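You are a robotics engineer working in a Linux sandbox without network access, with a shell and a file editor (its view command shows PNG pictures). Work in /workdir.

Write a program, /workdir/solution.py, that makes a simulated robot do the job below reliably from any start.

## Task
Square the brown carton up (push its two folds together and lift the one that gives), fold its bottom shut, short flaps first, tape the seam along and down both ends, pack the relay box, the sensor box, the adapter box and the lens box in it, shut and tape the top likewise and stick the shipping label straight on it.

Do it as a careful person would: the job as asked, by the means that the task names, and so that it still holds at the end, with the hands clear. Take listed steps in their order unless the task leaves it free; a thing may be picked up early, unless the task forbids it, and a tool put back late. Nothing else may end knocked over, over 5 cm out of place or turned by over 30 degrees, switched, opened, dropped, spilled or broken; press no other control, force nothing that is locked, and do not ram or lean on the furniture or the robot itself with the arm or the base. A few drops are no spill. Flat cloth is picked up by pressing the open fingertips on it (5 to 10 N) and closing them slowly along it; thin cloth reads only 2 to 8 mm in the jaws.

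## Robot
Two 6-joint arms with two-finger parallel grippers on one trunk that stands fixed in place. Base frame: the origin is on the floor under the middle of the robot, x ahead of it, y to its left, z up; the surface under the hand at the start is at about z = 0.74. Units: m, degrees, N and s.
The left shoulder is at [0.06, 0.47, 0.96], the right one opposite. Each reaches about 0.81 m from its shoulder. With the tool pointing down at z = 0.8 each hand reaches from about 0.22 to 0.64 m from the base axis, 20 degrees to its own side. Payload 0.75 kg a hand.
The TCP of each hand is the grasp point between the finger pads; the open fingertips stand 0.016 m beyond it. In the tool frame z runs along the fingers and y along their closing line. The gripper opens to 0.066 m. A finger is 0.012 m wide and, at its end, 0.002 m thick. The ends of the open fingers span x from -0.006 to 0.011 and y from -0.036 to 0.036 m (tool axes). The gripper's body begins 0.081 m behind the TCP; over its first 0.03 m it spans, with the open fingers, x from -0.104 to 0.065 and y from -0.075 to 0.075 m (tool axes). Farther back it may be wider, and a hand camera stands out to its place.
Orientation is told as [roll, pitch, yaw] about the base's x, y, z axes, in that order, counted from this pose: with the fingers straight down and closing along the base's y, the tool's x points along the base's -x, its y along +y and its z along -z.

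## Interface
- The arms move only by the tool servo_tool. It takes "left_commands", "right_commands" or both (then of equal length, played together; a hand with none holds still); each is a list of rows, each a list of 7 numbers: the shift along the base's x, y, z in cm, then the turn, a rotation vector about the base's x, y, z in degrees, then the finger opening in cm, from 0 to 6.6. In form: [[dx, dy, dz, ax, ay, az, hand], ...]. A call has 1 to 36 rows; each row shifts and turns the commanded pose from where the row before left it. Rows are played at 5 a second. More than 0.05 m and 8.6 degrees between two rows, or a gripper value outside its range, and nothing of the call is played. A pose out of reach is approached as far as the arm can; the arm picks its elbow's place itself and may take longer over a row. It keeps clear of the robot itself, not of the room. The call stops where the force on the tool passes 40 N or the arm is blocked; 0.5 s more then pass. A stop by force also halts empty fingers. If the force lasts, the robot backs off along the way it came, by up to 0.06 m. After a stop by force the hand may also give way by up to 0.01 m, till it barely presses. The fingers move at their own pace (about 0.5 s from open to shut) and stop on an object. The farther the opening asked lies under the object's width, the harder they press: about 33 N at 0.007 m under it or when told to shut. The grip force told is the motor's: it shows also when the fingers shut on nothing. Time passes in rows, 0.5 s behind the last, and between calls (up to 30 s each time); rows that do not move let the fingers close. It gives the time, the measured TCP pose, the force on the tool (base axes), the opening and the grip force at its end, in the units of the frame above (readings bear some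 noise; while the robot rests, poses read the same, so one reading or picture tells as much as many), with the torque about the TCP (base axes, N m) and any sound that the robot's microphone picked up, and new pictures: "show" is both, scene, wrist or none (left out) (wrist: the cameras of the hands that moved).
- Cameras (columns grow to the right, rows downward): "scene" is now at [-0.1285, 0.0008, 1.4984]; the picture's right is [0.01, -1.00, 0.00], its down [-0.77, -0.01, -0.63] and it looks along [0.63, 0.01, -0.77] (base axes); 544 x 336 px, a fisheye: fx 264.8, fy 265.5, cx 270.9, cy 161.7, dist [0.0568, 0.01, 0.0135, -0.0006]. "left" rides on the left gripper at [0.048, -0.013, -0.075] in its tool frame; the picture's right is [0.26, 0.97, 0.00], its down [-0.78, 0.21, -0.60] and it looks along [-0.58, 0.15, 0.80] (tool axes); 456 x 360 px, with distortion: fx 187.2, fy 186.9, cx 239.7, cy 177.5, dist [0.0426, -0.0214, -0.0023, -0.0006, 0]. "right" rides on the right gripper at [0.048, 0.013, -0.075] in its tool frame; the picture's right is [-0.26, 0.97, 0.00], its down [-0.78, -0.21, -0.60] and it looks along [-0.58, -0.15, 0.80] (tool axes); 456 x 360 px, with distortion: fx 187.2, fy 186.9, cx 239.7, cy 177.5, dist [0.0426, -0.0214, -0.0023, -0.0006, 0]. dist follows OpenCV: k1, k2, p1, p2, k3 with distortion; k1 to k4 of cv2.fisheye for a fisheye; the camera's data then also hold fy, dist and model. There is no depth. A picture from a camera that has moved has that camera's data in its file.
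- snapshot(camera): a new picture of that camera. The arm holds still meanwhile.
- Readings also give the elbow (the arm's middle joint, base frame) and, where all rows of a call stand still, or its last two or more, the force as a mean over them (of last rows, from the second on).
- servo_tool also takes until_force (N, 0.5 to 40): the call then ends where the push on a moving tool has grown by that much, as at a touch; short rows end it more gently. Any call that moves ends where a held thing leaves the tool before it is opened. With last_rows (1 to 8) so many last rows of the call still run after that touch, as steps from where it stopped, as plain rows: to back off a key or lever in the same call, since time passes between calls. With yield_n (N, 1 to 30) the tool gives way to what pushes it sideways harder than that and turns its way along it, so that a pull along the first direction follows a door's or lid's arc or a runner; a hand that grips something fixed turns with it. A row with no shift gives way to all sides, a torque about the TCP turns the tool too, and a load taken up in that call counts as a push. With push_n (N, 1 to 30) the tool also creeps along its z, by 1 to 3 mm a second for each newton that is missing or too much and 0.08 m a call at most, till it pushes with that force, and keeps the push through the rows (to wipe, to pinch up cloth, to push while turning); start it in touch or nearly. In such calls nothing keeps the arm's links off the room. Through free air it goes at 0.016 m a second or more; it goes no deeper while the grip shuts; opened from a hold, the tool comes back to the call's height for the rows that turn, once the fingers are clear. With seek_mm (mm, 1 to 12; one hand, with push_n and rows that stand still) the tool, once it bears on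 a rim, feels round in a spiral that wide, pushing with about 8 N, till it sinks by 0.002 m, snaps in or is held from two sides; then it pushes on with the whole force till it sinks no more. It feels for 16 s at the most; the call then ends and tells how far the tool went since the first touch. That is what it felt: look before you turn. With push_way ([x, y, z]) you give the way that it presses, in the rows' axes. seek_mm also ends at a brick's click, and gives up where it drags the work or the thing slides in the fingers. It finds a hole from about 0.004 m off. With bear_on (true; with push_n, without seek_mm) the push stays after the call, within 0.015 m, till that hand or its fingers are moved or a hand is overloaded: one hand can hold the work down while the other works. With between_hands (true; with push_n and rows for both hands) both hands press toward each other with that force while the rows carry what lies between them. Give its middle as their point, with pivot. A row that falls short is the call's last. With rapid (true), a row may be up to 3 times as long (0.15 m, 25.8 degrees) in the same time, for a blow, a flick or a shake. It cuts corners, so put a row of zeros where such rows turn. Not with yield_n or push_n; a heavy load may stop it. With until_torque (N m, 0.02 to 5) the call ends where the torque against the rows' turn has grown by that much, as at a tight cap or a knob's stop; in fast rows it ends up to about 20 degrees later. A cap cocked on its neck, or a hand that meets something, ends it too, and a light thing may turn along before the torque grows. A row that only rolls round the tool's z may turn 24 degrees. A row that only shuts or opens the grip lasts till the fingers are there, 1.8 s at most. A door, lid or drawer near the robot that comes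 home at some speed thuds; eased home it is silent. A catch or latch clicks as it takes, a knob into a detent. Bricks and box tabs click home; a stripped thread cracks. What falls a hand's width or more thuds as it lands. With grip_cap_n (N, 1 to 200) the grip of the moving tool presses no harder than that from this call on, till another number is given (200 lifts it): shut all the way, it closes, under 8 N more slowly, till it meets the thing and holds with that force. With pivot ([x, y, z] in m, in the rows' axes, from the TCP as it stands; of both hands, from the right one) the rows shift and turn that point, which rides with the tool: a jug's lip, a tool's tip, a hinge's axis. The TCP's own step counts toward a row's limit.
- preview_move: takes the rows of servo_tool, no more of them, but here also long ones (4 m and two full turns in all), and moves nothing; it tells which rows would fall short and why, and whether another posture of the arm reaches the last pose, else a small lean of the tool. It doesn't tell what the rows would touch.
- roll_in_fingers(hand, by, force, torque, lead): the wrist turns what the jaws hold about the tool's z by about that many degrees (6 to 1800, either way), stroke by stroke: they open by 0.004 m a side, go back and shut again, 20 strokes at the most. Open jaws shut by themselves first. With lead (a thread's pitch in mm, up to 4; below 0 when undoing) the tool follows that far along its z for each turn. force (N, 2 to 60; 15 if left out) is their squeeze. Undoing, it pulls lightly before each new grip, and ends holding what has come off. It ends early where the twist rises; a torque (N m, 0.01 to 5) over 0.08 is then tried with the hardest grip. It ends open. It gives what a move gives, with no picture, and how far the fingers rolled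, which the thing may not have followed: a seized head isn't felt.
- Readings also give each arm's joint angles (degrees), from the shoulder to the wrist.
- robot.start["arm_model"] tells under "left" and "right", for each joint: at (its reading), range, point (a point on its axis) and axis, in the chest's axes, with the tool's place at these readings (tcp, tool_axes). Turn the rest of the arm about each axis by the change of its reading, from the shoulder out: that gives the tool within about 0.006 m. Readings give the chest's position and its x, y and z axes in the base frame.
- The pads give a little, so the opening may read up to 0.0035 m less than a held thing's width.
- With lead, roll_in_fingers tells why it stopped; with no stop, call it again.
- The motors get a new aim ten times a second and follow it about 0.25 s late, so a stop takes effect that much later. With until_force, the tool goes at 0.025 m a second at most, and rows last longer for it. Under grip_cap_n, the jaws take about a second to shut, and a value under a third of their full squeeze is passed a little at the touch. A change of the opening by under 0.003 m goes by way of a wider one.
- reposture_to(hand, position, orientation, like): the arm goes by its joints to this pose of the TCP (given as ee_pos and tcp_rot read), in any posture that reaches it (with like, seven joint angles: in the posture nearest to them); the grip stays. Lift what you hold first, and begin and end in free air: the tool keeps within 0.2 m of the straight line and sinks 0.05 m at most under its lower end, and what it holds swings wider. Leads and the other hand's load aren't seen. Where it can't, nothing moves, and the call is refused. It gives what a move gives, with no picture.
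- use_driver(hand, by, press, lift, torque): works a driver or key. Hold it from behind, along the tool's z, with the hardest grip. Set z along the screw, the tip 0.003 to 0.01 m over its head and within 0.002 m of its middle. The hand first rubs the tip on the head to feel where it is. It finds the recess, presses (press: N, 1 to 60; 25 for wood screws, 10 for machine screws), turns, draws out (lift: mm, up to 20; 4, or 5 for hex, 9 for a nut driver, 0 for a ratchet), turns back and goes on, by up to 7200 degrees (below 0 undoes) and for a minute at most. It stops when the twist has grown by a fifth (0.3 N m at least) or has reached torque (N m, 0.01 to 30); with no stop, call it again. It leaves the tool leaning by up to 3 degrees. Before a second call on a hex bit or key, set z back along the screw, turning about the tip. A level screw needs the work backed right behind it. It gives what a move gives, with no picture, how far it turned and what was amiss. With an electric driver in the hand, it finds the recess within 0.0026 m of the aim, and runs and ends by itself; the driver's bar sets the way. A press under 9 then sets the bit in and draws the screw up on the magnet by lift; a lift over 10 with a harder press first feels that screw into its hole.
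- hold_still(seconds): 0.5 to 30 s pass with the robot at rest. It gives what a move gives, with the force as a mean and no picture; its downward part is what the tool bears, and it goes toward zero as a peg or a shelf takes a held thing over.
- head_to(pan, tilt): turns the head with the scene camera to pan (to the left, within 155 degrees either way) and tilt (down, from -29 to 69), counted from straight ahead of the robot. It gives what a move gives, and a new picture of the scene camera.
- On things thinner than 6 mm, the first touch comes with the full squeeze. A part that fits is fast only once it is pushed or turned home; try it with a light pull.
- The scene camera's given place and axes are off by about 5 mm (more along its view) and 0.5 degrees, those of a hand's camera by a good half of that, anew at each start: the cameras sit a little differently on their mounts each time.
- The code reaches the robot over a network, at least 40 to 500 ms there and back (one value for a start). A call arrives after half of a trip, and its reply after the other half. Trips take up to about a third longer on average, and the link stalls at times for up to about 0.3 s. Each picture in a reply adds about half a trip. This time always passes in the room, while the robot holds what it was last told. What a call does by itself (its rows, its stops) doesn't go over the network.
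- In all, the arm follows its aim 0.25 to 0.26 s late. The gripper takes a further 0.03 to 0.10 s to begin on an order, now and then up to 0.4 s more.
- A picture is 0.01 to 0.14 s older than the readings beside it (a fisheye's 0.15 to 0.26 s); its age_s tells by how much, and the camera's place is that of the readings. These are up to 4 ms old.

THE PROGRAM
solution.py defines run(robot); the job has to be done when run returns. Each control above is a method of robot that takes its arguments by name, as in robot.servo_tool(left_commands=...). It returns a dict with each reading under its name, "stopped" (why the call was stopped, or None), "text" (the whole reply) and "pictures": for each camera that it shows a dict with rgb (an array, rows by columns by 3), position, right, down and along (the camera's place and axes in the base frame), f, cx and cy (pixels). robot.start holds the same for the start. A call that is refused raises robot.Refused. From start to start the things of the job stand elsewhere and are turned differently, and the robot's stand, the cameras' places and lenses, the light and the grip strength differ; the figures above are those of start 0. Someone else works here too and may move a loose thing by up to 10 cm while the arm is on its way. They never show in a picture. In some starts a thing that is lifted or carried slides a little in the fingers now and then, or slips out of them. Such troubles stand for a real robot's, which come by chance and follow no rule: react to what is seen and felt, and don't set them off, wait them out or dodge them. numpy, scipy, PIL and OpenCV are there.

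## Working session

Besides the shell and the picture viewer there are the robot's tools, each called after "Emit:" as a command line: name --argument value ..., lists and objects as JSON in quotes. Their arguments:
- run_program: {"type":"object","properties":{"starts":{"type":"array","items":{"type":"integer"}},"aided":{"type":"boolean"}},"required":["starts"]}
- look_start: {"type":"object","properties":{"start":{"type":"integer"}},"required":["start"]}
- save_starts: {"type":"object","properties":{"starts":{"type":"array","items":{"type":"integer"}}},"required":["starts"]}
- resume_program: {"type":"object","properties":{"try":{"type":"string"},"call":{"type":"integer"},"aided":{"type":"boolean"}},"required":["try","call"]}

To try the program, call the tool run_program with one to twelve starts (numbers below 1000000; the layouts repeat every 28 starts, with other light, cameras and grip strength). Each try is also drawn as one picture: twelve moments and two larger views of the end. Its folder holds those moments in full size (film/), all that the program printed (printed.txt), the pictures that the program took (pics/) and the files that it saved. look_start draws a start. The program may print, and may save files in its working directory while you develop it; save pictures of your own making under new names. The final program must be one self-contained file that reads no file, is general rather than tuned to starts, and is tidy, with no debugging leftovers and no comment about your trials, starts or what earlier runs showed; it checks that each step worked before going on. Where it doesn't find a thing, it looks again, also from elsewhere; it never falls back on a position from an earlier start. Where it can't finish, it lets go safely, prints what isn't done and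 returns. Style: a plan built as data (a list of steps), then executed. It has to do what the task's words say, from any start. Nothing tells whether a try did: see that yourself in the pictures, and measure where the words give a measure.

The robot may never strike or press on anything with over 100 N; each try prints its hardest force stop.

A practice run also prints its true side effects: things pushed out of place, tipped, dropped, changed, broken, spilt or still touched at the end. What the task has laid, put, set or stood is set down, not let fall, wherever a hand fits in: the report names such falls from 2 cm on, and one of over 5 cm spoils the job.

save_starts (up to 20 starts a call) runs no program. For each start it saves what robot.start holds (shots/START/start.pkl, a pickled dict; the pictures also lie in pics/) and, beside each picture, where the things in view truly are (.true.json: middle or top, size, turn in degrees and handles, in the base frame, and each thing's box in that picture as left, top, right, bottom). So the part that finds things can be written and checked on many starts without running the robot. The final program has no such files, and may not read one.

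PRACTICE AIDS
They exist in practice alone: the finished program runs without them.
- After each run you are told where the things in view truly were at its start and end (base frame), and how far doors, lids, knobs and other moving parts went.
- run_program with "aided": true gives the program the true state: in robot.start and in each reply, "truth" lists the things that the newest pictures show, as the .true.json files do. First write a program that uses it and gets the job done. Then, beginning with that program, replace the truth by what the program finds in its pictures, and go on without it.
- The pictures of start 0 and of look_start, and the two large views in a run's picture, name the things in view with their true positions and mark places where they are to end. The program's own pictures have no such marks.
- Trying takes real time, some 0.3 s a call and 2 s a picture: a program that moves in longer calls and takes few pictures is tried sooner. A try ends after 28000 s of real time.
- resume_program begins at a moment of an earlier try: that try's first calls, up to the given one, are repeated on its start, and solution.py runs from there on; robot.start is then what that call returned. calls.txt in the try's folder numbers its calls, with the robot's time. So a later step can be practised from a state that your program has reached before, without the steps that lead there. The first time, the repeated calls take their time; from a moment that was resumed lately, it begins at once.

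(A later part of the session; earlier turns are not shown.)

```bash
cd /workdir; cat src/e_survey.py src/k_plan.py dev/harness.py dev/q1.py dev/make.sh dev/ed.py dev/lib.py
```

```text
# ---------------------------------------------------------------- finding things

# Places for a hand's camera, from the middle of the flat carton, and its roll there.
VIEWPOINTS = {
    "left": [(-0.15, -0.05, 0.28, -120), (-0.15, 0.2, 0.2, -30), (0.05, 0.25, 0.2, 0), (0.05, 0.25, 0.2, -150),
             (0.15, 0.15, 0.2, -120), (-0.2, -0.05, 0.2, -60), (-0.2, 0.1, 0.24, 90)],
    "right": [(-0.2, 0.0, 0.2, -60), (-0.2, 0.1, 0.2, 30), (0.15, -0.2, 0.2, 120), (0.0, -0.25, 0.2, 180),
              (-0.05, -0.25, 0.2, 30), (-0.1, 0.1, 0.24, 150), (0.05, -0.25, 0.2, 0)]}


def eye_pose(hand, eye, target, roll):
    """The pose in which a hand's camera is at the eye and sees the target beside the fingers."""
    R = axes(np.subtract(target, eye), x=-X) @ rot(Z, roll) @ rot(Y, 25)
    return pose(eye - R @ (np.array([0.048, -0.013 * SIDE[hand], -0.075]) - TIP), R)


def adjust(rig, shots, carton):
    """Finds the joints' offsets and the cameras' mounts that explain all pictures of the flat carton.

    Takes them over, and gives the part of the outline that they explain for the worst camera.
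    """
    cameras = (*HANDS, "scene")
    joints, hand_mount, head_mount = [0.8, 0.4, 0.4, 2.0, 1.3, 3.5], [0.003] * 3 + [0.3] * 3, [0.006] * 3 + [0.6] * 3
    spread = np.r_[joints * 2, hand_mount * 2, head_mount, on_table(0.05, 10)[:6], [0.3] * 3]
    x = np.zeros(len(spread))

    def camera_pose(camera, q, view, x):
        k = cameras.index(camera)
        moved = np.eye(4) if q is None else rig.arms[camera].fk(q + x[6 * k:6 * k + 6]) @ inv(rig.arms[camera].fk(q))
        return moved @ view.T @ nudge(x[12 + 6 * k:18 + 6 * k])

    def misses(x):
        return [rim.misses(found, carton @ nudge(x[30:36]), camera_pose(*shot, x)) - x[36 + cameras.index(shot[0])]
                for shot, rim, found in zip(shots, rims, edges)]

    rims = [Rim(flat_carton(), carton, view, 3.0 if q is None else 6.0) for _, q, view in shots]
    for reach in (32, 24, 16, 10, 6, 3, 2.5, 2):
        edges = [rim.edges(carton @ nudge(x[30:36]), reach, camera_pose(*shot, x)) for shot, rim in zip(shots, rims)]
        x = improve(lambda v: np.concatenate(misses(v)), x, spread, max(0.5, reach / 4))
    for k, camera in enumerate(cameras):
        rig.mounts[camera] = rig.mounts[camera] @ nudge(x[12 + 6 * k:18 + 6 * k])
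    for k, arm in enumerate(rig.arms.values()):
        arm.offset = arm.offset + x[6 * k:6 * k + 6]
        arm.read(rig.readings)
        arm.aim = arm.aim + x[6 * k:6 * k + 6]
        arm.goal = arm.fk(arm.aim)
    good = {camera: np.mean(np.abs(np.concatenate([m for shot, m in zip(shots, misses(x)) if shot[0] == camera])) < 1.2)
            for camera in cameras}
    note("adjust", x[:12].round(2), (x[12:30] * np.tile([1e3] * 3 + [1] * 3, 3)).round(1), x[36:].round(2), {k: round(v, 2) for k, v in good.items()}, show(carton @ nudge(x[30:36])))  #D
    adjust.last = (shots, rims, edges, misses(x), [camera_pose(*s, x) for s in shots], carton @ nudge(x[30:36]), x)  #D
    return min(good.values())


class Job(Rig):
    """The robot with what it knows of the things of the job."""

    def __init__(self, robot):
        super().__init__(robot)
        feeder = block((-0.033, 0.085), both(0.06), (-FEEDER, 0))
        self.carton = Carton()
        self.gun = Thing("tape gun", gun_shape(), level(0.6, -0.33, 0, TABLE + 0.029), 0.5, 40)
        self.label = Thing("label", label_shape(), level(0.64, -0.1, 0, TABLE + FEEDER), 0.6, 45, None, [feeder])
        self.boxes = {name: Thing(name + " box", box_shape(name), level(0.5, 0.1, 0), 0.42, 90) for name in BOXES}
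        self.things.append(Thing("robot's deck", [block((-0.3, 0.205), both(0.6), (0, 0.835))], np.eye(4), 0, 0))
        self.gun_place = self.gun_grip = None
        self.spots = []

    def free_hands(self):
        return [hand for hand in HANDS if self.arms[hand].holds is None]

    def outlooks(self, thing, cameras):
        """Pictures in which a thing may show: as the robot stands, with the hands aside, and from above it."""
        yield [self.look(camera) for camera in cameras]
        note("look again for", thing.name)  #D
        for hand in self.free_hands():
            self.lift(0.05, hand)
            self.park(hand)
        yield [self.look("scene")]
        for hand in sorted(self.free_hands(), key=lambda hand: -SIDE[hand] * thing.T[1, 3])[:1]:
            target = thing.T[:3, 3]
            self.travel(hand, eye_pose(hand, target + [-0.14, 0.1 * SIDE[hand], 0.34], target, 0), grip=OPEN)
            yield [self.look(hand)]

    def find(self, thing, *cameras):
        """Looks where a thing is now, and gives its pose."""
        wide = 0.13 if thing in self.things else 0.22
        for views in self.outlooks(thing, cameras or ["scene"]):
            guesses = [locate(view, thing.shape, thing.T, shift, turn, thing.spread, thing.behind).T
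                       for view in views for shift, turn in ((0.015, 6), (wide, thing.turn))]
            fits = [Fit(views, thing.shape, T, thing.spread, 6 if len(views) > 1 else 3, thing.behind) for T in guesses]
            best = max(fits, key=lambda fit: fit.count * fit.quality)
            seen(thing, best)  #D
            if best.quality >= thing.quality:
                thing.T = best.T
                self.things += [thing] * (thing not in self.things)
                return thing.T
        raise Trouble(f"the {thing.name} is not to be seen as it should be")

    def approach(self, thing, hover, *cameras):
        """Has hover take the hands near a thing, till a new look finds it where it was before they came."""
        for _ in range(4):
            before = thing.T
            hover(before)
            if near(before, self.find(thing, *cameras), 0.015, 10):
                return thing.T
            note("MOVED", thing.name)  #D
        raise Trouble(f"the {thing.name} does not stay in one place")


def calibrate(job):
    """Learns how the joints and the cameras truly sit, from pictures of the flat carton."""
    job.take(job.robot.head_to(pan=0, tilt=50))
    job.park(*HANDS)
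    carton = job.find(job.carton)
    shots = [("scene", None, job.look("scene"))]
    for hand in HANDS:
        for *eye, roll in VIEWPOINTS[hand]:
            T = eye_pose(hand, carton[:3, 3] + eye, carton[:3, 3], roll)
            if job.arms[hand].posture(T)[1] < 0.01:
                job.travel(hand, T, grip=OPEN)
                view = job.look(hand)
                shots.append((hand, job.arms[hand].q, view))
        job.park(hand)
    expect(near(carton, job.find(job.carton), 0.004, 1.5), "the carton was moved meanwhile")
    expect(adjust(job, shots, carton) > 0.6, "the cameras do not agree with each other")


def find_all(job):
    for thing in (job.carton, job.gun, job.label, *job.boxes.values()):
        job.find(thing)


# ---------------------------------------------------------------- the job

def finish(job):
    job.lift(0.08, *HANDS)


PLAN = [
    ("calibrate the arms and cameras", calibrate),
    ("find the things", find_all),
    ("square the carton up", square_up),
    ("stand it bottom up", stand_bottom_up),
    ("fold the short bottom flaps", fold_short_flaps, 150),
    ("fold the long bottom flaps", fold_long_flaps),
    ("tape the bottom seam from one end", lay_strip),
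    ("turn the carton a quarter round", spin),
    ("turn it another quarter", spin),
    ("tape the bottom seam from the other end", lay_strip),
    ("put the tape gun down", put_gun_back),
    ("turn the carton upright", turn_upright),
    ("spread the long top flaps", spread_long_flaps),
    ("pack the relay box", pack, "relay"),
    ("pack the sensor box", pack, "sensor"),
    ("draw the lens box near", clear_the_way, "lens"),
    ("pack the adapter box", pack, "adapter"),
    ("pack the lens box", pack, "lens"),
    ("fold the short top flaps", fold_short_flaps, 135),
    ("fold the long top flaps", fold_long_flaps),
    ("tape the top seam from one end", lay_strip),
    ("turn the carton a quarter round", spin),
    ("turn it another quarter", spin),
    ("tape the top seam from the other end", lay_strip),
    ("put the tape gun back", put_gun_back),
    ("make room for the label", push_left, 0.07),
    ("take the label", take_label),
    ("stick the label on", stick_label),
    ("clear the hands", finish),
]


def run(robot):
    job = Job(robot)
    for number, (words, step, *arguments) in enumerate(PLAN):
        begin(words)  #D
        try:
            step(job, *arguments)
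        except Trouble as trouble:
            note("TROUBLE", trouble)  #D
            print(f"Stopped: {trouble}. Not done: " + "; ".join(entry[0] for entry in PLAN[number:]) + ".")
            return
    print("The carton is packed, taped and labelled.")

import json,pickle,time
np.set_printoptions(precision=4,suppress=True,linewidth=220)
_log=[];_said=set();REC=[]
def note(*a,once=0):
    n=REC[0].n if REC else 0
    if once:
        if (a[:2],n) in _said: return
        _said.add((a[:2],n))
    if not _log: _log.append(open('log.txt','w'))
    print(f'#{n}',*a,file=_log[0],flush=True)
def show(T): return '(%.1f %.1f %.1f y%.1f)'%(*(T[:3,3]*1000),yaw_of(T))
STD=('stops so far','taken','clock','left_','right_','chest','head pan','left joints','right joints','truth')
class Rec:
    def __init__(s,robot):
        s._r=robot;s.Refused=robot.Refused;s._f=open('rec.pkl','wb');s.start=robot.start;s.n=0;s.truth={};s.clock=0;REC.append(s)
        pickle.dump(dict(s.start),s._f)
    def __getattr__(s,name):
        def call(**kw):
            r=dict(getattr(s._r,name)(**kw));s.n+=1;s.clock=r.get('clock',s.clock)
            if name=='snapshot': s.truth={t['name'].replace('brown carton','c').strip():t for t in r.get('truth',[])}
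            x=[l[:150] for l in r['text'].split('\n') if l and not l.startswith(STD) and l!='heard: rip']
            if x: note('  !',x)
            pickle.dump((name,kw,r),s._f);s._f.flush();return r
        return call
def truth(n,k): return REC[0].truth.get(n,{}).get(k) if REC else None
def begin(words): note('==',words,'t=%.0f'%REC[0].clock,time.strftime('%X'))
def flaps_now(): return ' '.join(f"{''.join(w[0] for w in n.split()[1:3])}:{t['now']:.0f}" for n,t in sorted(REC[0].truth.items()) if 'now' in t and n.startswith('c '))
def seen(thing,fit):
    T=REC[0].truth;e=''
    if thing.name=='carton':
        t=T.get('c inside')
        if t and thing.stance is not None: e='err '+str(np.round((fit.T[:2,3]-t['top'][:2]-(thing.stance is ON_SIDE)*.045*fit.T[:2,0])*1000))+' %.0f'%wrap(yaw_of(fit.T)-t['yaw'],90)
        e+=' '+flaps_now()
    else:
        t=T.get({'tape gun':'red tape gun','label':'shipping label'}.get(thing.name,thing.name))
        if t: e='err '+str(np.round((at(fit.T,[-.1415,.0495,0] if thing.name=='tape gun' else [0,0,0])[:2]-t['centre'][:2])*1000))+' %.0f'%wrap(yaw_of(fit.T)-t['yaw'],90)
    note('  see',thing.name,show(fit.T),'q%.2f n%d'%(fit.quality,fit.count),e)
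def held(job,fit):
    K=inv(fit.T)@job.right.now;t=REC[0].truth.get('red tape gun')
    note('  held',(K[:3,3]*1000).round(),'g%.0f tw%.1f'%(np.degrees(np.arctan2(K[0,2],K[0,0])),np.degrees(np.arcsin(K[0,1]))),'q%.2f'%fit.quality,'gap%.1f'%(job.right.gap*1000),t and ((at(fit.T,[-.1415,.0495,0])-t['centre'])*1000).round())
def probe(job,tag):
    e=at(inv(job.carton.top)@job.right.now,job.right.contact);note('  ',tag,(e*1000).round(),job.sounds)
def tape_seen(job): pass
def packed(job,name): pass
_run=run
def run(robot): _run(Rec(robot));note('END t=%.0f'%REC[0].clock,time.strftime('%X'))
def trial(job,aL,aR,F,hR=None):
    T=job.find(job.carton)
    hL=.017*sin(aL)-.001;h=.017*sin(aR)-.001 if hR is None else hR
    def sq(gap,f=0,lift=0,up=0,dn=2,**m):
        return leg(left=fingertips(T,'left',HALF_FLAT+gap,hL+up,aL),right=fingertips(T,'right',-HALF_FLAT-gap,h+lift+up,aR),left_push=-f*T[:3,1]-dn*Z*(up==0),right_push=f*T[:3,1]-dn*Z*(up==0 and lift==0 and hR is None),**m)
    def rep():
        return ' '.join(str((at(inv(T)@a.now,[-.0085,0,0])*1000).round(1))+'F%.0f'%np.linalg.norm(job.readings[h+'_wrist_force']) for h,a in job.arms.items())
    try:
        job.go(sq(.012,up=.03),sq(.01,step=.012),sq(.003,rows=2),sq(0,F,rows=4));a=rep()
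        job.go(sq(0,F,.01,step=.004),sq(-.001,F,.022,step=.004));b=rep()
        job.look('scene');lw=truth('c left wall','now')
        job.go(sq(0,F/2,.004,step=.008),sq(.008,0,.002,rows=2),sq(.015,up=.04))
    except Trouble as e:
        note('TRIAL',aL,aR,F,hR,'stop');job.go(sq(.02,up=.04));return
    note('TRIAL',aL,aR,F,hR,'lw',lw,a,b)
    if lw is None or lw>2.5:
        P=lambda z,f=0,**m:leg(right=fingertips(T,'right',-.06,z,20),right_push=-f*Z,**m)
        job.go(P(.06),P(.012,step=.015),P(.012,8,rows=6),P(.06));job.look('scene');note('  reset',truth('c left wall','now'))
def trials(job):
    slide_flat(job);hover_over_flat(job,job.carton.T,HALF_FLAT+.01)
    for a in((12,31,12),(12,24,12),(12,38,12),(12,17,12),(6,31,12),(17,31,12),(22,31,12),(12,31,7),(6,24,12),(17,24,12),(17,17,12),(6,17,12),(12,20,12,.0087),(12,10,12,.0087),(12,31,16)): trial(job,*a)
PLAN[2:]=[('t',trials)]
cd /workdir
if [ "$1" = final ]; then cat src/*.py | grep -v '#D$' > solution.py; else cat src/*.py dev/harness.py "$@" > solution.py; fi
python3 -m py_compile solution.py
def sub(f,a,b,n=1):
    f='/workdir/'+f;s=open(f).read();assert a in s,(f,a);open(f,'w').write(s.replace(a,b) if n==0 else s.replace(a,b,n))
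def cut(f,a,b,new):
    """replaces from the start of a up to the start of b"""
    f='/workdir/'+f;s=open(f).read();i=s.index(a);j=s.index(b,i+1) if b else len(s);open(f,'w').write(s[:i]+new+s[j:])
import json,pickle,glob,sys,time,os
def note(*a,**k): print(*a)
for f in sorted(glob.glob('/workdir/src/*.py')): exec(compile(open(f).read(),f,'exec'))
sys.path.insert(0,'/workdir/dev')
from mont import mont
np.set_printoptions(precision=4,suppress=True,linewidth=200)
def loadv(f,white=None):
    c=json.load(open(f[:-4]+'.json')); c['rgb']=cv2.imread(f)[:,:,::-1].copy(); v=View(c); v.balance(v.table_colour() if white is None else white); return v
def canvas(v,s=2): return cv2.resize(v.rgb[:,:,::-1].astype(np.uint8),None,fx=s,fy=s,interpolation=cv2.INTER_CUBIC)
def dots(im,uv,col,s=2,r=1):
    for p in np.reshape(uv,(-1,2)):
        if np.abs(p).max()<5000: cv2.circle(im,(int((p[0]+.5)*s*8-4),int((p[1]+.5)*s*8-4)),int(r*8),col,-1,cv2.LINE_AA,3)
def draw(im,fit,s=2,k=0,r=1):
    rim,e=fit.rims[k],fit.edges[k];uv=rim.pixels(fit.full)[0];ok=np.zeros(len(uv),bool);ok[e[0]]=np.abs(rim.misses(e,fit.full)-fit.x[8])<.8
    dots(im,uv[ok],(0,255,0),s,r);dots(im,uv[~ok],(255,0,255),s,r)
def recs(run):
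    f=open(glob.glob(f'/workdir/runs/{run}*')[0]+'/rec.pkl','rb');out=[]
    while True:
        try: out.append(pickle.load(f))
        except EOFError: return out
def show(T): return '(%.1f %.1f %.1f y%.1f)'%(*(T[:3,3]*1000),yaw_of(T))
class Player:
    """a rig that only reads what a run recorded"""
    Refused=KeyError
    def __init__(s,run): s.R=recs(run);s.start=s.R[0];s.k=0
    def snapshot(s,camera): return s.R[s.k][2]
def shots_of(run,upto=None):
    P=Player(run);rig=Rig(P);out=[]
    for k in range(1,upto or len(P.R)):
        P.k=k;n,kw,r=P.R[k]
        if n=='snapshot':
            c=kw['camera'];v=rig.look(c);out.append((c,rig.arms[c].q if c in HANDS else None,v))
        else: rig.take(r)
    return rig,out,P
def rig22(run):
    """rig for old runs on start 22 with the calibration of 041"""
    if not os.path.exists('/tmp/c22.pkl'):
        rig,S,P=shots_of('041_start22');adjust(rig,S[:-1],locate(S[0][2],flat_carton(),level(.4,-.05,0),.16,45).T)
        pickle.dump((rig.mounts,{h:a.offset for h,a in rig.arms.items()},rig.whites),open('/tmp/c22.pkl','wb'))
    m,o,w=pickle.load(open('/tmp/c22.pkl','rb'));P=Player(run);rig=Rig(P);rig.mounts=m;rig.whites=w
    for h in HANDS: rig.arms[h].offset=o[h]
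    return rig,P
def view_at(rig,P,k):
    for j in range(max(1,k-6),k): rig.readings.update(P.R[j][2])
    P.k=k;return rig.look(P.R[k][1]['camera'])
def truth_at(P,k): return {t['name'].replace('brown carton','c').strip():t for t in P.R[k][2].get('truth',[])}
```

```bash
cd /workdir; cat src/g_tape.py src/h_pack.py src/i_label.py
```

```text
# ---------------------------------------------------------------- the tape gun

GUN_WEIGHT = 2.8
GUN_BALLS = np.array([[-0.005, 0.005, 0, 0.028], [-0.045, 0.02, 0, 0.035], [-0.1055, 0.06, 0, 0.056], [-0.27, 0.033, 0, 0.025]])


def on_handle(pitch, x=-0.181, z=-0.016):
    """The pose of the right hand on the gun's handle."""
    return pose([x, 0.032, z], rot(Y, -pitch) @ rot(Z, 180) @ DOWN)


def on_its_nose(place, angle, **grip):
    """The same where the gun has been raised by an angle about its nose, pivoting between the fingertips."""
    return turned(place, at(place, [0.012, 0, -0.029]), place[:3, 1], angle) @ on_handle(5 + angle, **grip)


def hold_gun(job, grip, weight=GUN_WEIGHT):
    """Notes the pose of the hand on the gun."""
    job.gun_grip, gun = grip, inv(grip)
    balls = np.c_[at(gun, GUN_BALLS[:, :3]), GUN_BALLS[:, 3]]
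    job.right.carry(job.gun, balls, weight, at(gun, [-0.11, 0.04, 0]), gun[:3, 3])


def check_gun(job):
    """Looks how the gun sits in the fingers."""
    expect(0.017 < job.right.gap < 0.028, "the tape gun is not in the fingers")
    view, spread = job.look("right"), [0.01, 0.0015, 0.006, 1.5, 4, 1.5, 0, 0]
    usual = pose([-0.181, 0.033, -0.012], on_handle(51)[:3, :3])
    fits = [Fit([view], job.gun.shape, job.right.now @ inv(grip), spread, 30, None, grip[:3, 3])
            for grip in (usual, job.gun_grip)]
    best = max(fits, key=lambda fit: fit.count)
    held(job, best)  #D
    expect(best.quality > 0.4, "the tape gun does not sit in the fingers as it should")
    hold_gun(job, inv(best.T) @ job.right.now)


def take_gun(job):
    """Grips the handle and raises the gun on its nose, till the handle's end bears on the gripper."""
    if job.right.holds is job.gun:
        return
    job.find(job.gun)
    place = job.approach(job.gun, lambda T: job.travel("right", shifted(on_its_nose(T, 0), 0.08 * Z), grip=0.045))
    job.go(leg(right=shifted(on_its_nose(place, 0), 0.06 * Z)), leg(0.02, right=on_its_nose(place, 0)),
           leg(rows=4, right_grip=0))
    expect(0.017 < job.right.gap < 0.028, "the tape gun's handle was missed")
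    job.gun_place = place if job.gun_place is None else job.gun_place
    hold_gun(job, on_handle(52), GUN_WEIGHT / 2)
    job.go(*[leg(right=on_its_nose(place, angle)) for angle in np.linspace(0, 52, 8)[1:]])
    hold_gun(job, on_handle(52))
    job.lift(0.1, "right")
    check_gun(job)


def put_gun_back(job):
    if job.right.holds is not job.gun:
        return

    def raised(angle, up=0.0):
        return shifted(on_its_nose(job.gun_place, angle, x=job.gun_grip[0, 3] - 0.004, z=job.gun_grip[2, 3]), up * Z)

    job.travel("right", raised(47, 0.1))
    check_gun(job)
    job.go(leg(right=raised(47, 0.02)), leg(0.006, right=raised(47)))
    job.right.weight /= 2
    job.go(*[leg(right=raised(angle)) for angle in np.linspace(47, 0, 8)[1:]])
    job.right.carry()
    job.go(leg(rows=3, right_grip=0.045), leg(right=raised(0, 0.1)))
    job.gun.T = job.gun_place
    job.park("right")
    job.find(job.gun)


def gun_over(y, z, lean):
    """The gun with its roller at a point over the seam, its handle leaning back to the right."""
    return pose([0, y, z], rot(X, lean) @ np.column_stack([-Z, -Y, -X]))


def lay_strip(job):
    """Lays tape up the carton's right end and along the seam, and cuts it beyond the left end."""
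    carton, wall = job.carton, -HALF_LENGTH - 0.012
    take_gun(job)

    def roller(y, z, lean, inward=0.0, down=0.0, brace=None, **more):
        top = carton.top
        if brace is not None:
            more.update(left_push=-brace * Z - 0.3 * inward * top[:3, 1])
        return leg(right=top @ gun_over(y, z, lean) @ job.gun_grip, right_push=inward * top[:3, 1] - down * Z, **more)

    def hover(_):
        if job.left.holds is None:
            job.travel("left", carton.top @ pose([0, 0.085, 0.06], rot(X, -42) @ rot(Z, -90) @ DOWN), grip=OPEN)
        job.travel("right", carton.top @ gun_over(-0.19, 0.02, 40) @ job.gun_grip)

    job.approach(carton, hover)
    if job.left.holds is None:
        steady(job, 0.078)
    job.go(roller(-0.17, -0.02, 52), roller(-0.145, -0.038, 60))
    check_gun(job)
    job.go(roller(-0.135, -0.041, 60, brace=14), roller(wall, -0.041, 60, step=0.007))
    probe(job, "wall")  #D
    stuck = job.heard("rip")
    for force in (7, 9, 11):
        job.go(roller(wall, -0.041, 60, force, brace=14, rows=3))
        probe(job, "press")  #D
        stuck = stuck or job.heard("rip")
        if stuck:
            break
    expect(stuck, "the tape does not take on the carton's end")
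    job.go(roller(wall, -0.041, 60, force + 1, rows=2), roller(wall, -0.002, 63, force + 1, step=0.005),
           roller(wall, 0.021, 57, force - 2, step=0.005), roller(-0.115, 0.029, 50, rows=2),
           roller(-0.108, 0.028, 3, brace=10, rows=3))
    check_gun(job)
    job.go(roller(-0.102, 0.014, 0, rows=3), roller(-0.102, 0.013, 0, down=5.5, rows=3),
           roller(-0.03, 0.013, 0, down=5.5, step=0.012), roller(0, 0.013, 2, down=5.5, step=0.012))
    probe(job, "middle")  #D
    expect(job.heard("rip"), "no tape runs off along the seam")
    job.left.carry()
    job.go(leg(left=shifted(job.left.goal, 0.03 * Z + 0.02 * Y)),
           leg(left=carton.top @ pose([-0.03, 0.27, 0.02], axes([0.1, -0.6, -0.8], y=X))))
    job.go(roller(0.095, 0.013, 16, down=5, step=0.015), roller(0.11, 0.013, 20, down=1, step=0.008),
           roller(0.145, 0.013, 20, step=0.01))
    for y, z, lean in ((0.15, -0.016, 18), (0.149, -0.026, 17), (0.147, -0.03, 20), (0.145, -0.034, 26)):
        job.go(roller(y, z, lean, step=0.006))
        if job.heard("snap"):
            break
    expect(job.heard("snap"), "the tape is not cut")
    job.go(roller(0.165, 0, 18), roller(0.16, 0.05, 25), roller(-0.16, 0.06, 20))
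    job.find(carton)
    tape_seen(job)  #D


def spin(job):
    """Turns the carton a quarter round to the left, with a finger at one corner and the gun's side at the other."""
    carton = job.carton
    quarters = round((yaw_of(carton.T) - 12) / 90)
    half = (HALF_LENGTH, HALF_WIDTH) if quarters else (HALF_WIDTH, HALF_LENGTH)
    frame, goal = pose(R=rot(Z, -90 * quarters)), level(0.38, -0.05, 102, carton.top[2, 3])
    take_gun(job)

    def hands(s, gap, z=-0.03):
        T = between(carton.top @ frame, goal, s)
        finger = rot(X, 25 * s - 35) @ rot(Y, 8 + 17 * s) @ axes(-Z, x=X)
        gun = rot(Z, -52 - 26 * s) @ gun_over(0, 0, 10)[:3, :3]
        return {"left": T @ pose([half[0] + gap, half[1] - 0.028, z], finger) @ pose([0.0085, 0, 0]),
                "right": T @ pose([-half[0] - 0.012 - gap, 0.028 - half[1], z], gun) @ pose([0, 0, 0.029]) @ job.gun_grip}

    def hover(_):
        job.travel("left", hands(0, 0.02, 0.05)["left"], grip=0)
        job.travel("right", hands(0, 0.02, 0.05)["right"])

    hover(None)
    check_gun(job)
    job.go(leg(**hands(0, 0.02)), leg(0.008, **hands(0, 0.003)), *[leg(**hands(s, 0)) for s in np.linspace(0, 1, 19)[1:]],
           leg(0.01, **hands(1, 0.02)), leg(**hands(1, 0.02, 0.05)))
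    carton.T = level(0.38, -0.05, 12 if quarters else 102)
    job.travel("left", pose([0.36, 0.17, carton.top[2, 3] + 0.08], rot(X, -30) @ rot(Z, -90) @ DOWN))
    job.find(carton)
    expect(abs(wrap(yaw_of(carton.T) - (12 if quarters else 102))) < 25, "the carton did not turn")


# ---------------------------------------------------------------- packing

# Each box's row in the carton (near or far) and its place along the row.
SLOTS = {"relay": (-1, -0.04), "sensor": (1, -0.044), "adapter": (1, 0.052), "lens": (-1, 0.054)}


def within_reach(arm, T, limit=0.59):
    """The pose, leant toward the shoulder as far as it takes for the arm to reach it."""
    axis = np.cross(Z, arm.shoulder - T[:3, 3])
    leant = [turned(T, T[:3, 3], axis, lean) for lean in range(0, 60, 2)]
    return next((U for U in leant if arm.stretch(U) < limit), leant[-1])


def on_box(name):
    """The pose of the left hand on a box."""
    return pose([0.006 * (SLOTS[name][1] > 0), 0, BOXES[name][2] - 0.014], rot(Y, 9) @ DOWN)


def in_slot(job, name):
    """The pose of that hand when the box rests in its slot, leaning toward the middle so that the fingers have room."""
    (row, y), width = SLOTS[name], BOXES[name][1]
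    box = turned(level(row * (0.01 + width / 2), y, -90 * np.sign(y), 0), np.array([row * 0.01, 0, 0]), Y, -row * 13)
    return job.carton.T @ pose([0, 0, 2 * CARD]) @ box @ on_box(name)


def grasp_for(job, name):
    """The pose in which to take a box up where it stands; none if it is out of reach or hemmed in."""
    arm, box, found = job.left, job.boxes[name], []
    roll = arm.posture(in_slot(job, name))[0][5]
    for turn in (0, 180):
        T = box.T @ pose(R=rot(Z, turn)) @ on_box(name)
        q, miss = arm.posture(T)
        arm.grip = OPEN
        balls = arm.balls(q)
        gap = min((thing.distance(balls[:, :3]) - balls[:, 3]).min() for thing in job.things if thing is not box)
        if miss < 0.001 and abs(q[5]) < 168 and arm.stretch(T) < 0.595 and gap > 0.002:
            found.append((abs(q[5] - roll), turn, T))
    return min(found)[2] if found else None


def draw_near(job, name):
    """Draws a box that cannot be taken up where it stands, under the fingertips, to a place that is free and near."""
    arm, box = job.left, job.boxes[name]
    height, others = BOXES[name][2], [thing for thing in job.things if thing is not box]

    def cost(spot):
        way = np.linspace(box.T[:3, 3], spot, 12)[2:] + 0.02 * Z
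        gaps = np.min([thing.distance(way) for thing in others], 0)
        return 20 * max(0, 0.05 - gaps.min()) + 20 * max(0, 0.075 - gaps[-1]) + spot[0]

    def touch(T, roll, up):
        return within_reach(arm, T @ pose([0, 0, height + up], rot(Z, roll) @ DOWN))

    def room(roll):
        found = [arm.posture(touch(T, roll, 0.02)) for T in (box.T, goal)]
        if any(miss > 0.002 for _, miss in found) or abs(found[0][0][5] - found[1][0][5]) > 150:
            return -1
        return min(job.clearance("left", q) for q, _ in found)

    def hover(T):
        job.travel("left", touch(T, max((0, 90, 180, 270), key=room), 0.07), grip=0.028)

    spot = min(job.spots, key=cost)
    goal = pose(spot, rot(Z, yaw_of(box.T) - wrap(yaw_of(box.T), 180)))
    arm.grip = 0.028
    start = job.approach(box, hover, "scene", "left")
    roll = max((0, 90, 180, 270), key=room)
    job.go(leg(left=touch(start, roll, 0.015)), leg(rows=3, left=touch(start, roll, 0.002), left_push=-3.5 * Z),
           *[leg(0.015, left=touch(between(start, goal, s), roll, 0.002), left_push=-3.5 * Z) for s in np.linspace(0, 1, 9)[1:]],
           leg(rows=2, left=touch(goal, roll, 0.004)), leg(left=touch(goal, roll, 0.08)))
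    box.T = goal
    job.find(box, "scene", "left")


def bring_in_reach(job, name):
    job.find(job.boxes[name])
    for _ in range(3):
        if grasp_for(job, name) is not None:
            return
        draw_near(job, name)
    expect(grasp_for(job, name) is not None, f"the {name} box cannot be brought within reach")


def clear_the_way(job, name):
    """Draws a box near at once, so that it is not in the way of another."""
    job.find(job.boxes[name])
    draw_near(job, name)


def pack(job, name):
    """Takes a box up with the left hand and sets it down in its slot."""
    arm, box, (length, width, height, colour) = job.left, job.boxes[name], BOXES[name]

    def hover(_):
        if grasp_for(job, name) is None:
            bring_in_reach(job, name)
        job.travel("left", within_reach(arm, shifted(grasp_for(job, name), 0.09 * Z)), grip=OPEN)

    job.find(box)
    job.approach(box, hover, "scene", "left")
    T = grasp_for(job, name)
    expect(T is not None and near(arm.goal, T, 0.15, 60), f"the {name} box is out of reach")
    job.go(leg(left=within_reach(arm, shifted(T, 0.045 * Z), 0.603)), leg(0.015, left=T), leg(rows=4, left_grip=width - 0.012))
    expect(abs(arm.gap - width) < 0.006, f"the {name} box was missed")
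    arm.carry(box, [[x * length / 4, 0, 0, width / 2 + 0.005] for x in (-1, 1)])
    job.spots.append(box.T[:3, 3])
    job.go(leg(left=within_reach(arm, shifted(T, 0.05 * Z), 0.603)), leg(left=within_reach(arm, shifted(T, 0.2 * Z))))
    job.find(job.carton)

    def above(up, inward, limit=0.6):
        return within_reach(arm, shifted(in_slot(job, name), up * Z - SLOTS[name][0] * inward * job.carton.T[:3, 0]), limit)

    job.approach(job.carton, lambda _: job.travel("left", above(0.2, 0.012, 0.59)))
    expect(abs(arm.gap - width) < 0.006, f"the {name} box has slipped out")
    job.go(leg(left=above(0.1, 0.008)), leg(left=above(0.035, 0.002, 1)), leg(0.008, left=above(0.001, 0, 1)))
    expect(reached(job, 0.012, "left"), f"the {name} box does not go down in its slot")
    job.go(leg(rows=3, left_grip=width + 0.006), leg(0.015, left=above(0.035, 0.002, 1)), leg(left=above(0.1, 0.008)),
           leg(left=above(0.2, 0.012, 0.59)))
    arm.carry()
    job.things.remove(box)
    packed(job, name)  #D


# ---------------------------------------------------------------- the label

def push_left(job, y):
    """Pushes the carton to the left, so that the right hand can come at its top nearly level."""
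    def pusher(along, z):
        return job.carton.top @ pose([0, along - HALF_LENGTH, z], rot(X, 50) @ rot(Z, 90) @ DOWN)

    job.park("left")
    job.approach(job.carton, lambda _: job.travel("right", pusher(-0.04, 0.02), grip=OPEN))
    by = max(0, y - job.carton.T[1, 3])
    job.go(leg(right=pusher(-0.02, -0.05)), leg(0.015, right=pusher(by, -0.05)), leg(right=pusher(by - 0.04, -0.03)),
           leg(right=pusher(by - 0.06, 0.08)))
    job.carton.T = job.carton.T @ pose(by * Y)
    expect(job.find(job.carton)[1, 3] > y - 0.03, "the carton does not slide")


def on_label(T, depth, pitch, up=0.0):
    """The pose of the right hand that pinches the label's end this deep."""
    return T @ pose([depth - LABEL / 2, 0, up], rot(Y, pitch) @ rot(Z, 20) @ axes(X, x=-Y))


def take_label(job):
    job.find(job.label)
    T = job.approach(job.label, lambda T: job.travel("right", on_label(T, -0.06, 25, 0.07), -1, 0.03))
    job.go(leg(right=on_label(T, -0.02, 15)), leg(0.01, right=on_label(T, 0.012, 15, -0.002)), leg(rows=4, right_grip=0),
           leg(0.005, right=on_label(T, 0.01, 10, 0.02)), leg(0.015, right=on_label(T, 0, 10, 0.1)))
    job.right.carry(Thing("label", [], T, 0, 0))


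def stick_label(job):
    """Lays the label along the seam, its free end first, and presses it on piece by piece."""
    carton, twist = job.carton, 0.0

    def place():
        return carton.top @ level(-0.03, -0.02, 90, 0.002)

    def held(up, pitch):
        T = on_label(place(), LABEL - np.sqrt(0.102 ** 2 - 0.9 * min(up, 0.07) ** 2), pitch, up)
        return turned(T, T[:3, 3], Z, -twist)

    def presser(x, up):
        return place() @ pose([x, 0, up], axes([-0.5, 0, -0.86], x=Z))

    def tap(x):
        return [leg(left=presser(x, 0.014)), leg(0.008, left=presser(x, 0.002)), leg(rows=3, left=presser(x, 0), left_push=-8 * Z)]

    def hover(_):
        job.travel("right", held(0.1, 12), -1)
        job.travel("left", presser(0.09, 0.07), grip=0.04)

    job.find(carton)
    job.approach(carton, hover)
    job.go(leg(right=held(0.072, 12)))
    guess = pose(job.right.now[:3, 3], place()[:3, :3] @ rot(Y, 30)) @ pose([LABEL / 2 - 0.012, 0, 0])
    fit = Fit([job.look("scene")], label_shape(), guess, [0.008, 0.008, 0.004, 3, 6, 8, 0, 0], 6, "card")
    fit = Fit([job.look("scene"), job.look("left")], label_shape(), fit.T, [0.008, 0.008, 0.004, 3, 6, 6, 0, 0], 12, "card")
    expect(fit.quality > 0.4, "the label is not in the fingers")
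    twist = wrap(yaw_of(fit.T @ pose(R=rot(Z, -90))) - yaw_of(carton.T))
    note("label", show(fit.T), round(fit.quality, 2), "twist", round(twist, 1), truth("shipping label", "centre"), truth("shipping label", "yaw"))  #D
    job.go(leg(right=held(0.072, 12), rows=2), leg(0.008, right=held(0.045, 12)), leg(0.005, right=held(0.025, 17)),
           leg(0.005, right=held(0.006, 22)))
    job.go(*tap(0.04), leg(left=presser(0.04, 0.014)), *tap(-0.005))
    job.go(leg(rows=3, right=shifted(job.right.goal, 0.003 * Z), right_grip=0.008))
    job.right.carry()
    job.go(leg(0.005, right=shifted(job.right.goal, -0.03 * place()[:3, 0])))
    job.go(leg(right=shifted(job.right.goal, 0.03 * Z - 0.05 * place()[:3, 0])), leg(left=presser(-0.005, 0.014)),
           *tap(-0.04), leg(left=presser(-0.04, 0.014)), leg(left=presser(0.05, 0.09)))
    job.park("left")
    job.find(carton)
    fit = locate(job.look("scene"), label_shape(), place(), 0.03, 15, behind="card")
    note("label on", show(inv(place()) @ fit.T), round(fit.quality, 2))  #D
    expect(fit.quality > 0.6 and abs(yaw_of(inv(place()) @ fit.T)) < 6, "the label does not lie straight on the carton")
```

```bash
cd /workdir; ls runs | tail -12; for r in runs/043*; do echo $r; grep -E "TRIAL|reset" $r/log.txt | cut -c1-200; done; nproc; free -g
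```

```text
041_start6
041_start9
042_start0
042_start1
042_start13
042_start22
042_start4
042_start5
042_start6
042_start9
043_start13
043_start22
runs/043_start13
#56 TRIAL 12 31 12 None lw 7.7 [  0.  180.1   3.4]F25 [   1.4 -174.     8.3]F17 [ -0.7 176.1   3.5]F23 [  -3.  -176.8   25.9]F13
#58   reset 2.0
#63 TRIAL 12 24 12 None lw 2.0 [ -0.5 176.5   3.3]F25 [   2.4 -176.     6.8]F18 [ -0.1 175.9   3.4]F26 [  -0.1 -176.4   25.6]F13
#68 TRIAL 12 38 12 None lw 2.0 [  0.4 179.5   3.6]F24 [   4.1 -174.8   13.8]F20 [ -6.3 166.    3.8]F15 [  -7.3 -168.    32.1]F12
#73 TRIAL 12 17 12 None lw 2.0 [ -1.1 176.4   3.1]F23 [   2.6 -176.7    4.9]F18 [ -0.4 175.4   3.5]F21 [   2.9 -176.9   24.9]F14
#78 TRIAL 6 31 12 None lw 2.0 [  1.  180.    1.6]F28 [   0.9 -174.3    8.2]F19 [ -0.1 176.6   1.7]F27 [  -3.1 -177.1   26.9]F13
#83 TRIAL 17 31 12 None lw 2.0 [  0.  178.    4.4]F28 [   1.2 -176.3    7.9]F17 [  0.  176.4   4.3]F24 [  -3.4 -176.7   28.3]F13
#88 TRIAL 22 31 12 None lw 2.3 [  0.2 177.7   5.7]F28 [   0.6 -176.2    8.1]F18 [  0.3 176.6   5.7]F22 [  -3.7 -176.6   27.9]F12
#90 TRIAL 12 31 7 None stop
#96 TRIAL 6 24 12 None lw 2.0 [ -1.6 163.3  13.4]F8 [   2.1 -169.6   11.7]F10 [ -1.8 161.8  13.6]F11 [  -0.2 -167.6   35.7]F8
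#101 TRIAL 17 24 12 None lw 2.0 [ -1.  165.3  15.4]F13 [   3.6 -169.8   13.4]F9 [ -1.6 163.8  15.4]F10 [   1.4 -167.9   37.3]F7
#106 TRIAL 17 17 12 None lw 2.0 [ -2.2 166.9  14.4]F13 [   1.1 -169.7   10.6]F8 [ -1.  164.7  15.7]F12 [   3.8 -164.8   36.6]F8
#111 TRIAL 6 17 12 None lw 2.0 [ -0.4 164.4  11.6]F11 [   1.6 -168.    11.4]F9 [ -0.  163.   12.2]F8 [   3.9 -164.4   37.1]F8
#113 TRIAL 12 20 12 0.0087 stop
#116 TRIAL 12 10 12 0.0087 stop
#119 TRIAL 12 31 16 None stop
runs/043_start22
#56 TRIAL 12 31 12 None lw 7.8 [  3.9 177.1   5.1]F25 [   1.5 -177.4    7.8]F21 [  4.5 174.6   5.2]F27 [  -1.6 -178.5   25.3]F15
#58   reset 2.0
#63 TRIAL 12 24 12 None lw 2.0 [  2.1 174.7   5.2]F22 [   1.7 -178.6    6. ]F23 [  2.6 174.    5.1]F27 [  -0.6 -178.7   24.9]F16
#68 TRIAL 12 38 12 None lw 8.7 [  4.3 178.6   4.9]F24 [   1.2 -176.2    9.8]F20 [  2.7 175.7   5.2]F30 [  -2.6 -177.2   28. ]F17
#70   reset 2.0
#75 TRIAL 12 17 12 None lw 2.0 [  3.6 177.3   4.9]F26 [   0.  -176.5    4.1]F22 [  4.4 175.5   5. ]F25 [   0.4 -177.7   22.7]F16
#80 TRIAL 6 31 12 None lw 2.0 [  3.4 177.8   3.5]F31 [   1.4 -177.     7.6]F24 [  3.8 175.1   3.4]F27 [  -2.6 -178.6   25.6]F17
#85 TRIAL 17 31 12 None lw 2.6 [  4.1 177.2   6.3]F26 [   1.3 -177.2    7.7]F21 [  4.2 176.2   6.4]F24 [  -2.8 -177.2   24.8]F14
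#87   reset 2.0
#92 TRIAL 22 31 12 None lw 7.3 [  3.4 175.9   7.5]F31 [   2.9 -178.3    7.5]F22 [  3.4 175.4   7.5]F27 [  -4.  -177.6   23.5]F13
#94   reset 2.0
#99 TRIAL 12 31 7 None lw 2.0 [  4.4 176.9   4.8]F21 [   1.7 -178.1    7.5]F17 [  4.9 174.9   4.9]F21 [  -2.8 -179.    22.6]F12
#104 TRIAL 6 24 12 None lw 2.0 [  3.5 176.2   3.1]F26 [   1.8 -177.1    6. ]F27 [  3.6 175.1   3.4]F29 [   0.3 -178.    23.3]F17
#109 TRIAL 17 24 12 None lw 2.0 [  2.9 175.3   6. ]F25 [   2.5 -177.7    5.9]F27 [  3.1 175.1   6. ]F31 [   0.9 -177.4   23.1]F14
#114 TRIAL 17 17 12 None lw 2.0 [  4.2 176.6   6.1]F27 [   0.9 -177.1    4.1]F25 [  4.5 176.4   6.1]F32 [   1.1 -176.3   22.1]F15
#119 TRIAL 6 17 12 None lw 2.0 [  4.9 177.2   3.2]F30 [   0.7 -176.7    4.1]F27 [  5.2 176.9   3.2]F29 [   0.1 -176.6   20.4]F16
#124 TRIAL 12 20 12 0.0087 lw 9.1 [  5.6 177.7   5. ]F23 [   0.5 -176.5    6.3]F21 [  5.9 175.9   5. ]F30 [   1.4 -176.3   28.1]F16
#126   reset 2.0
#131 TRIAL 12 10 12 0.0087 lw 9.0 [  5.3 177.2   4.8]F30 [  -0.6 -177.2    6.9]F19 [  5.9 175.9   5. ]F29 [   0.1 -176.6   26.7]F16
#133   reset 2.0
#138 TRIAL 12 31 16 None lw 8.2 [  5.8 176.6   4.9]F33 [   1.7 -177.8    7.8]F27 [  6.6 174.7   5.1]F32 [  -1.9 -177.6   26.5]F17
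#140   reset 2.0
2
               total        used        free      shared  buff/cache   available
Mem:               3           0           3           0           0           3
Swap:              0           0           0
```

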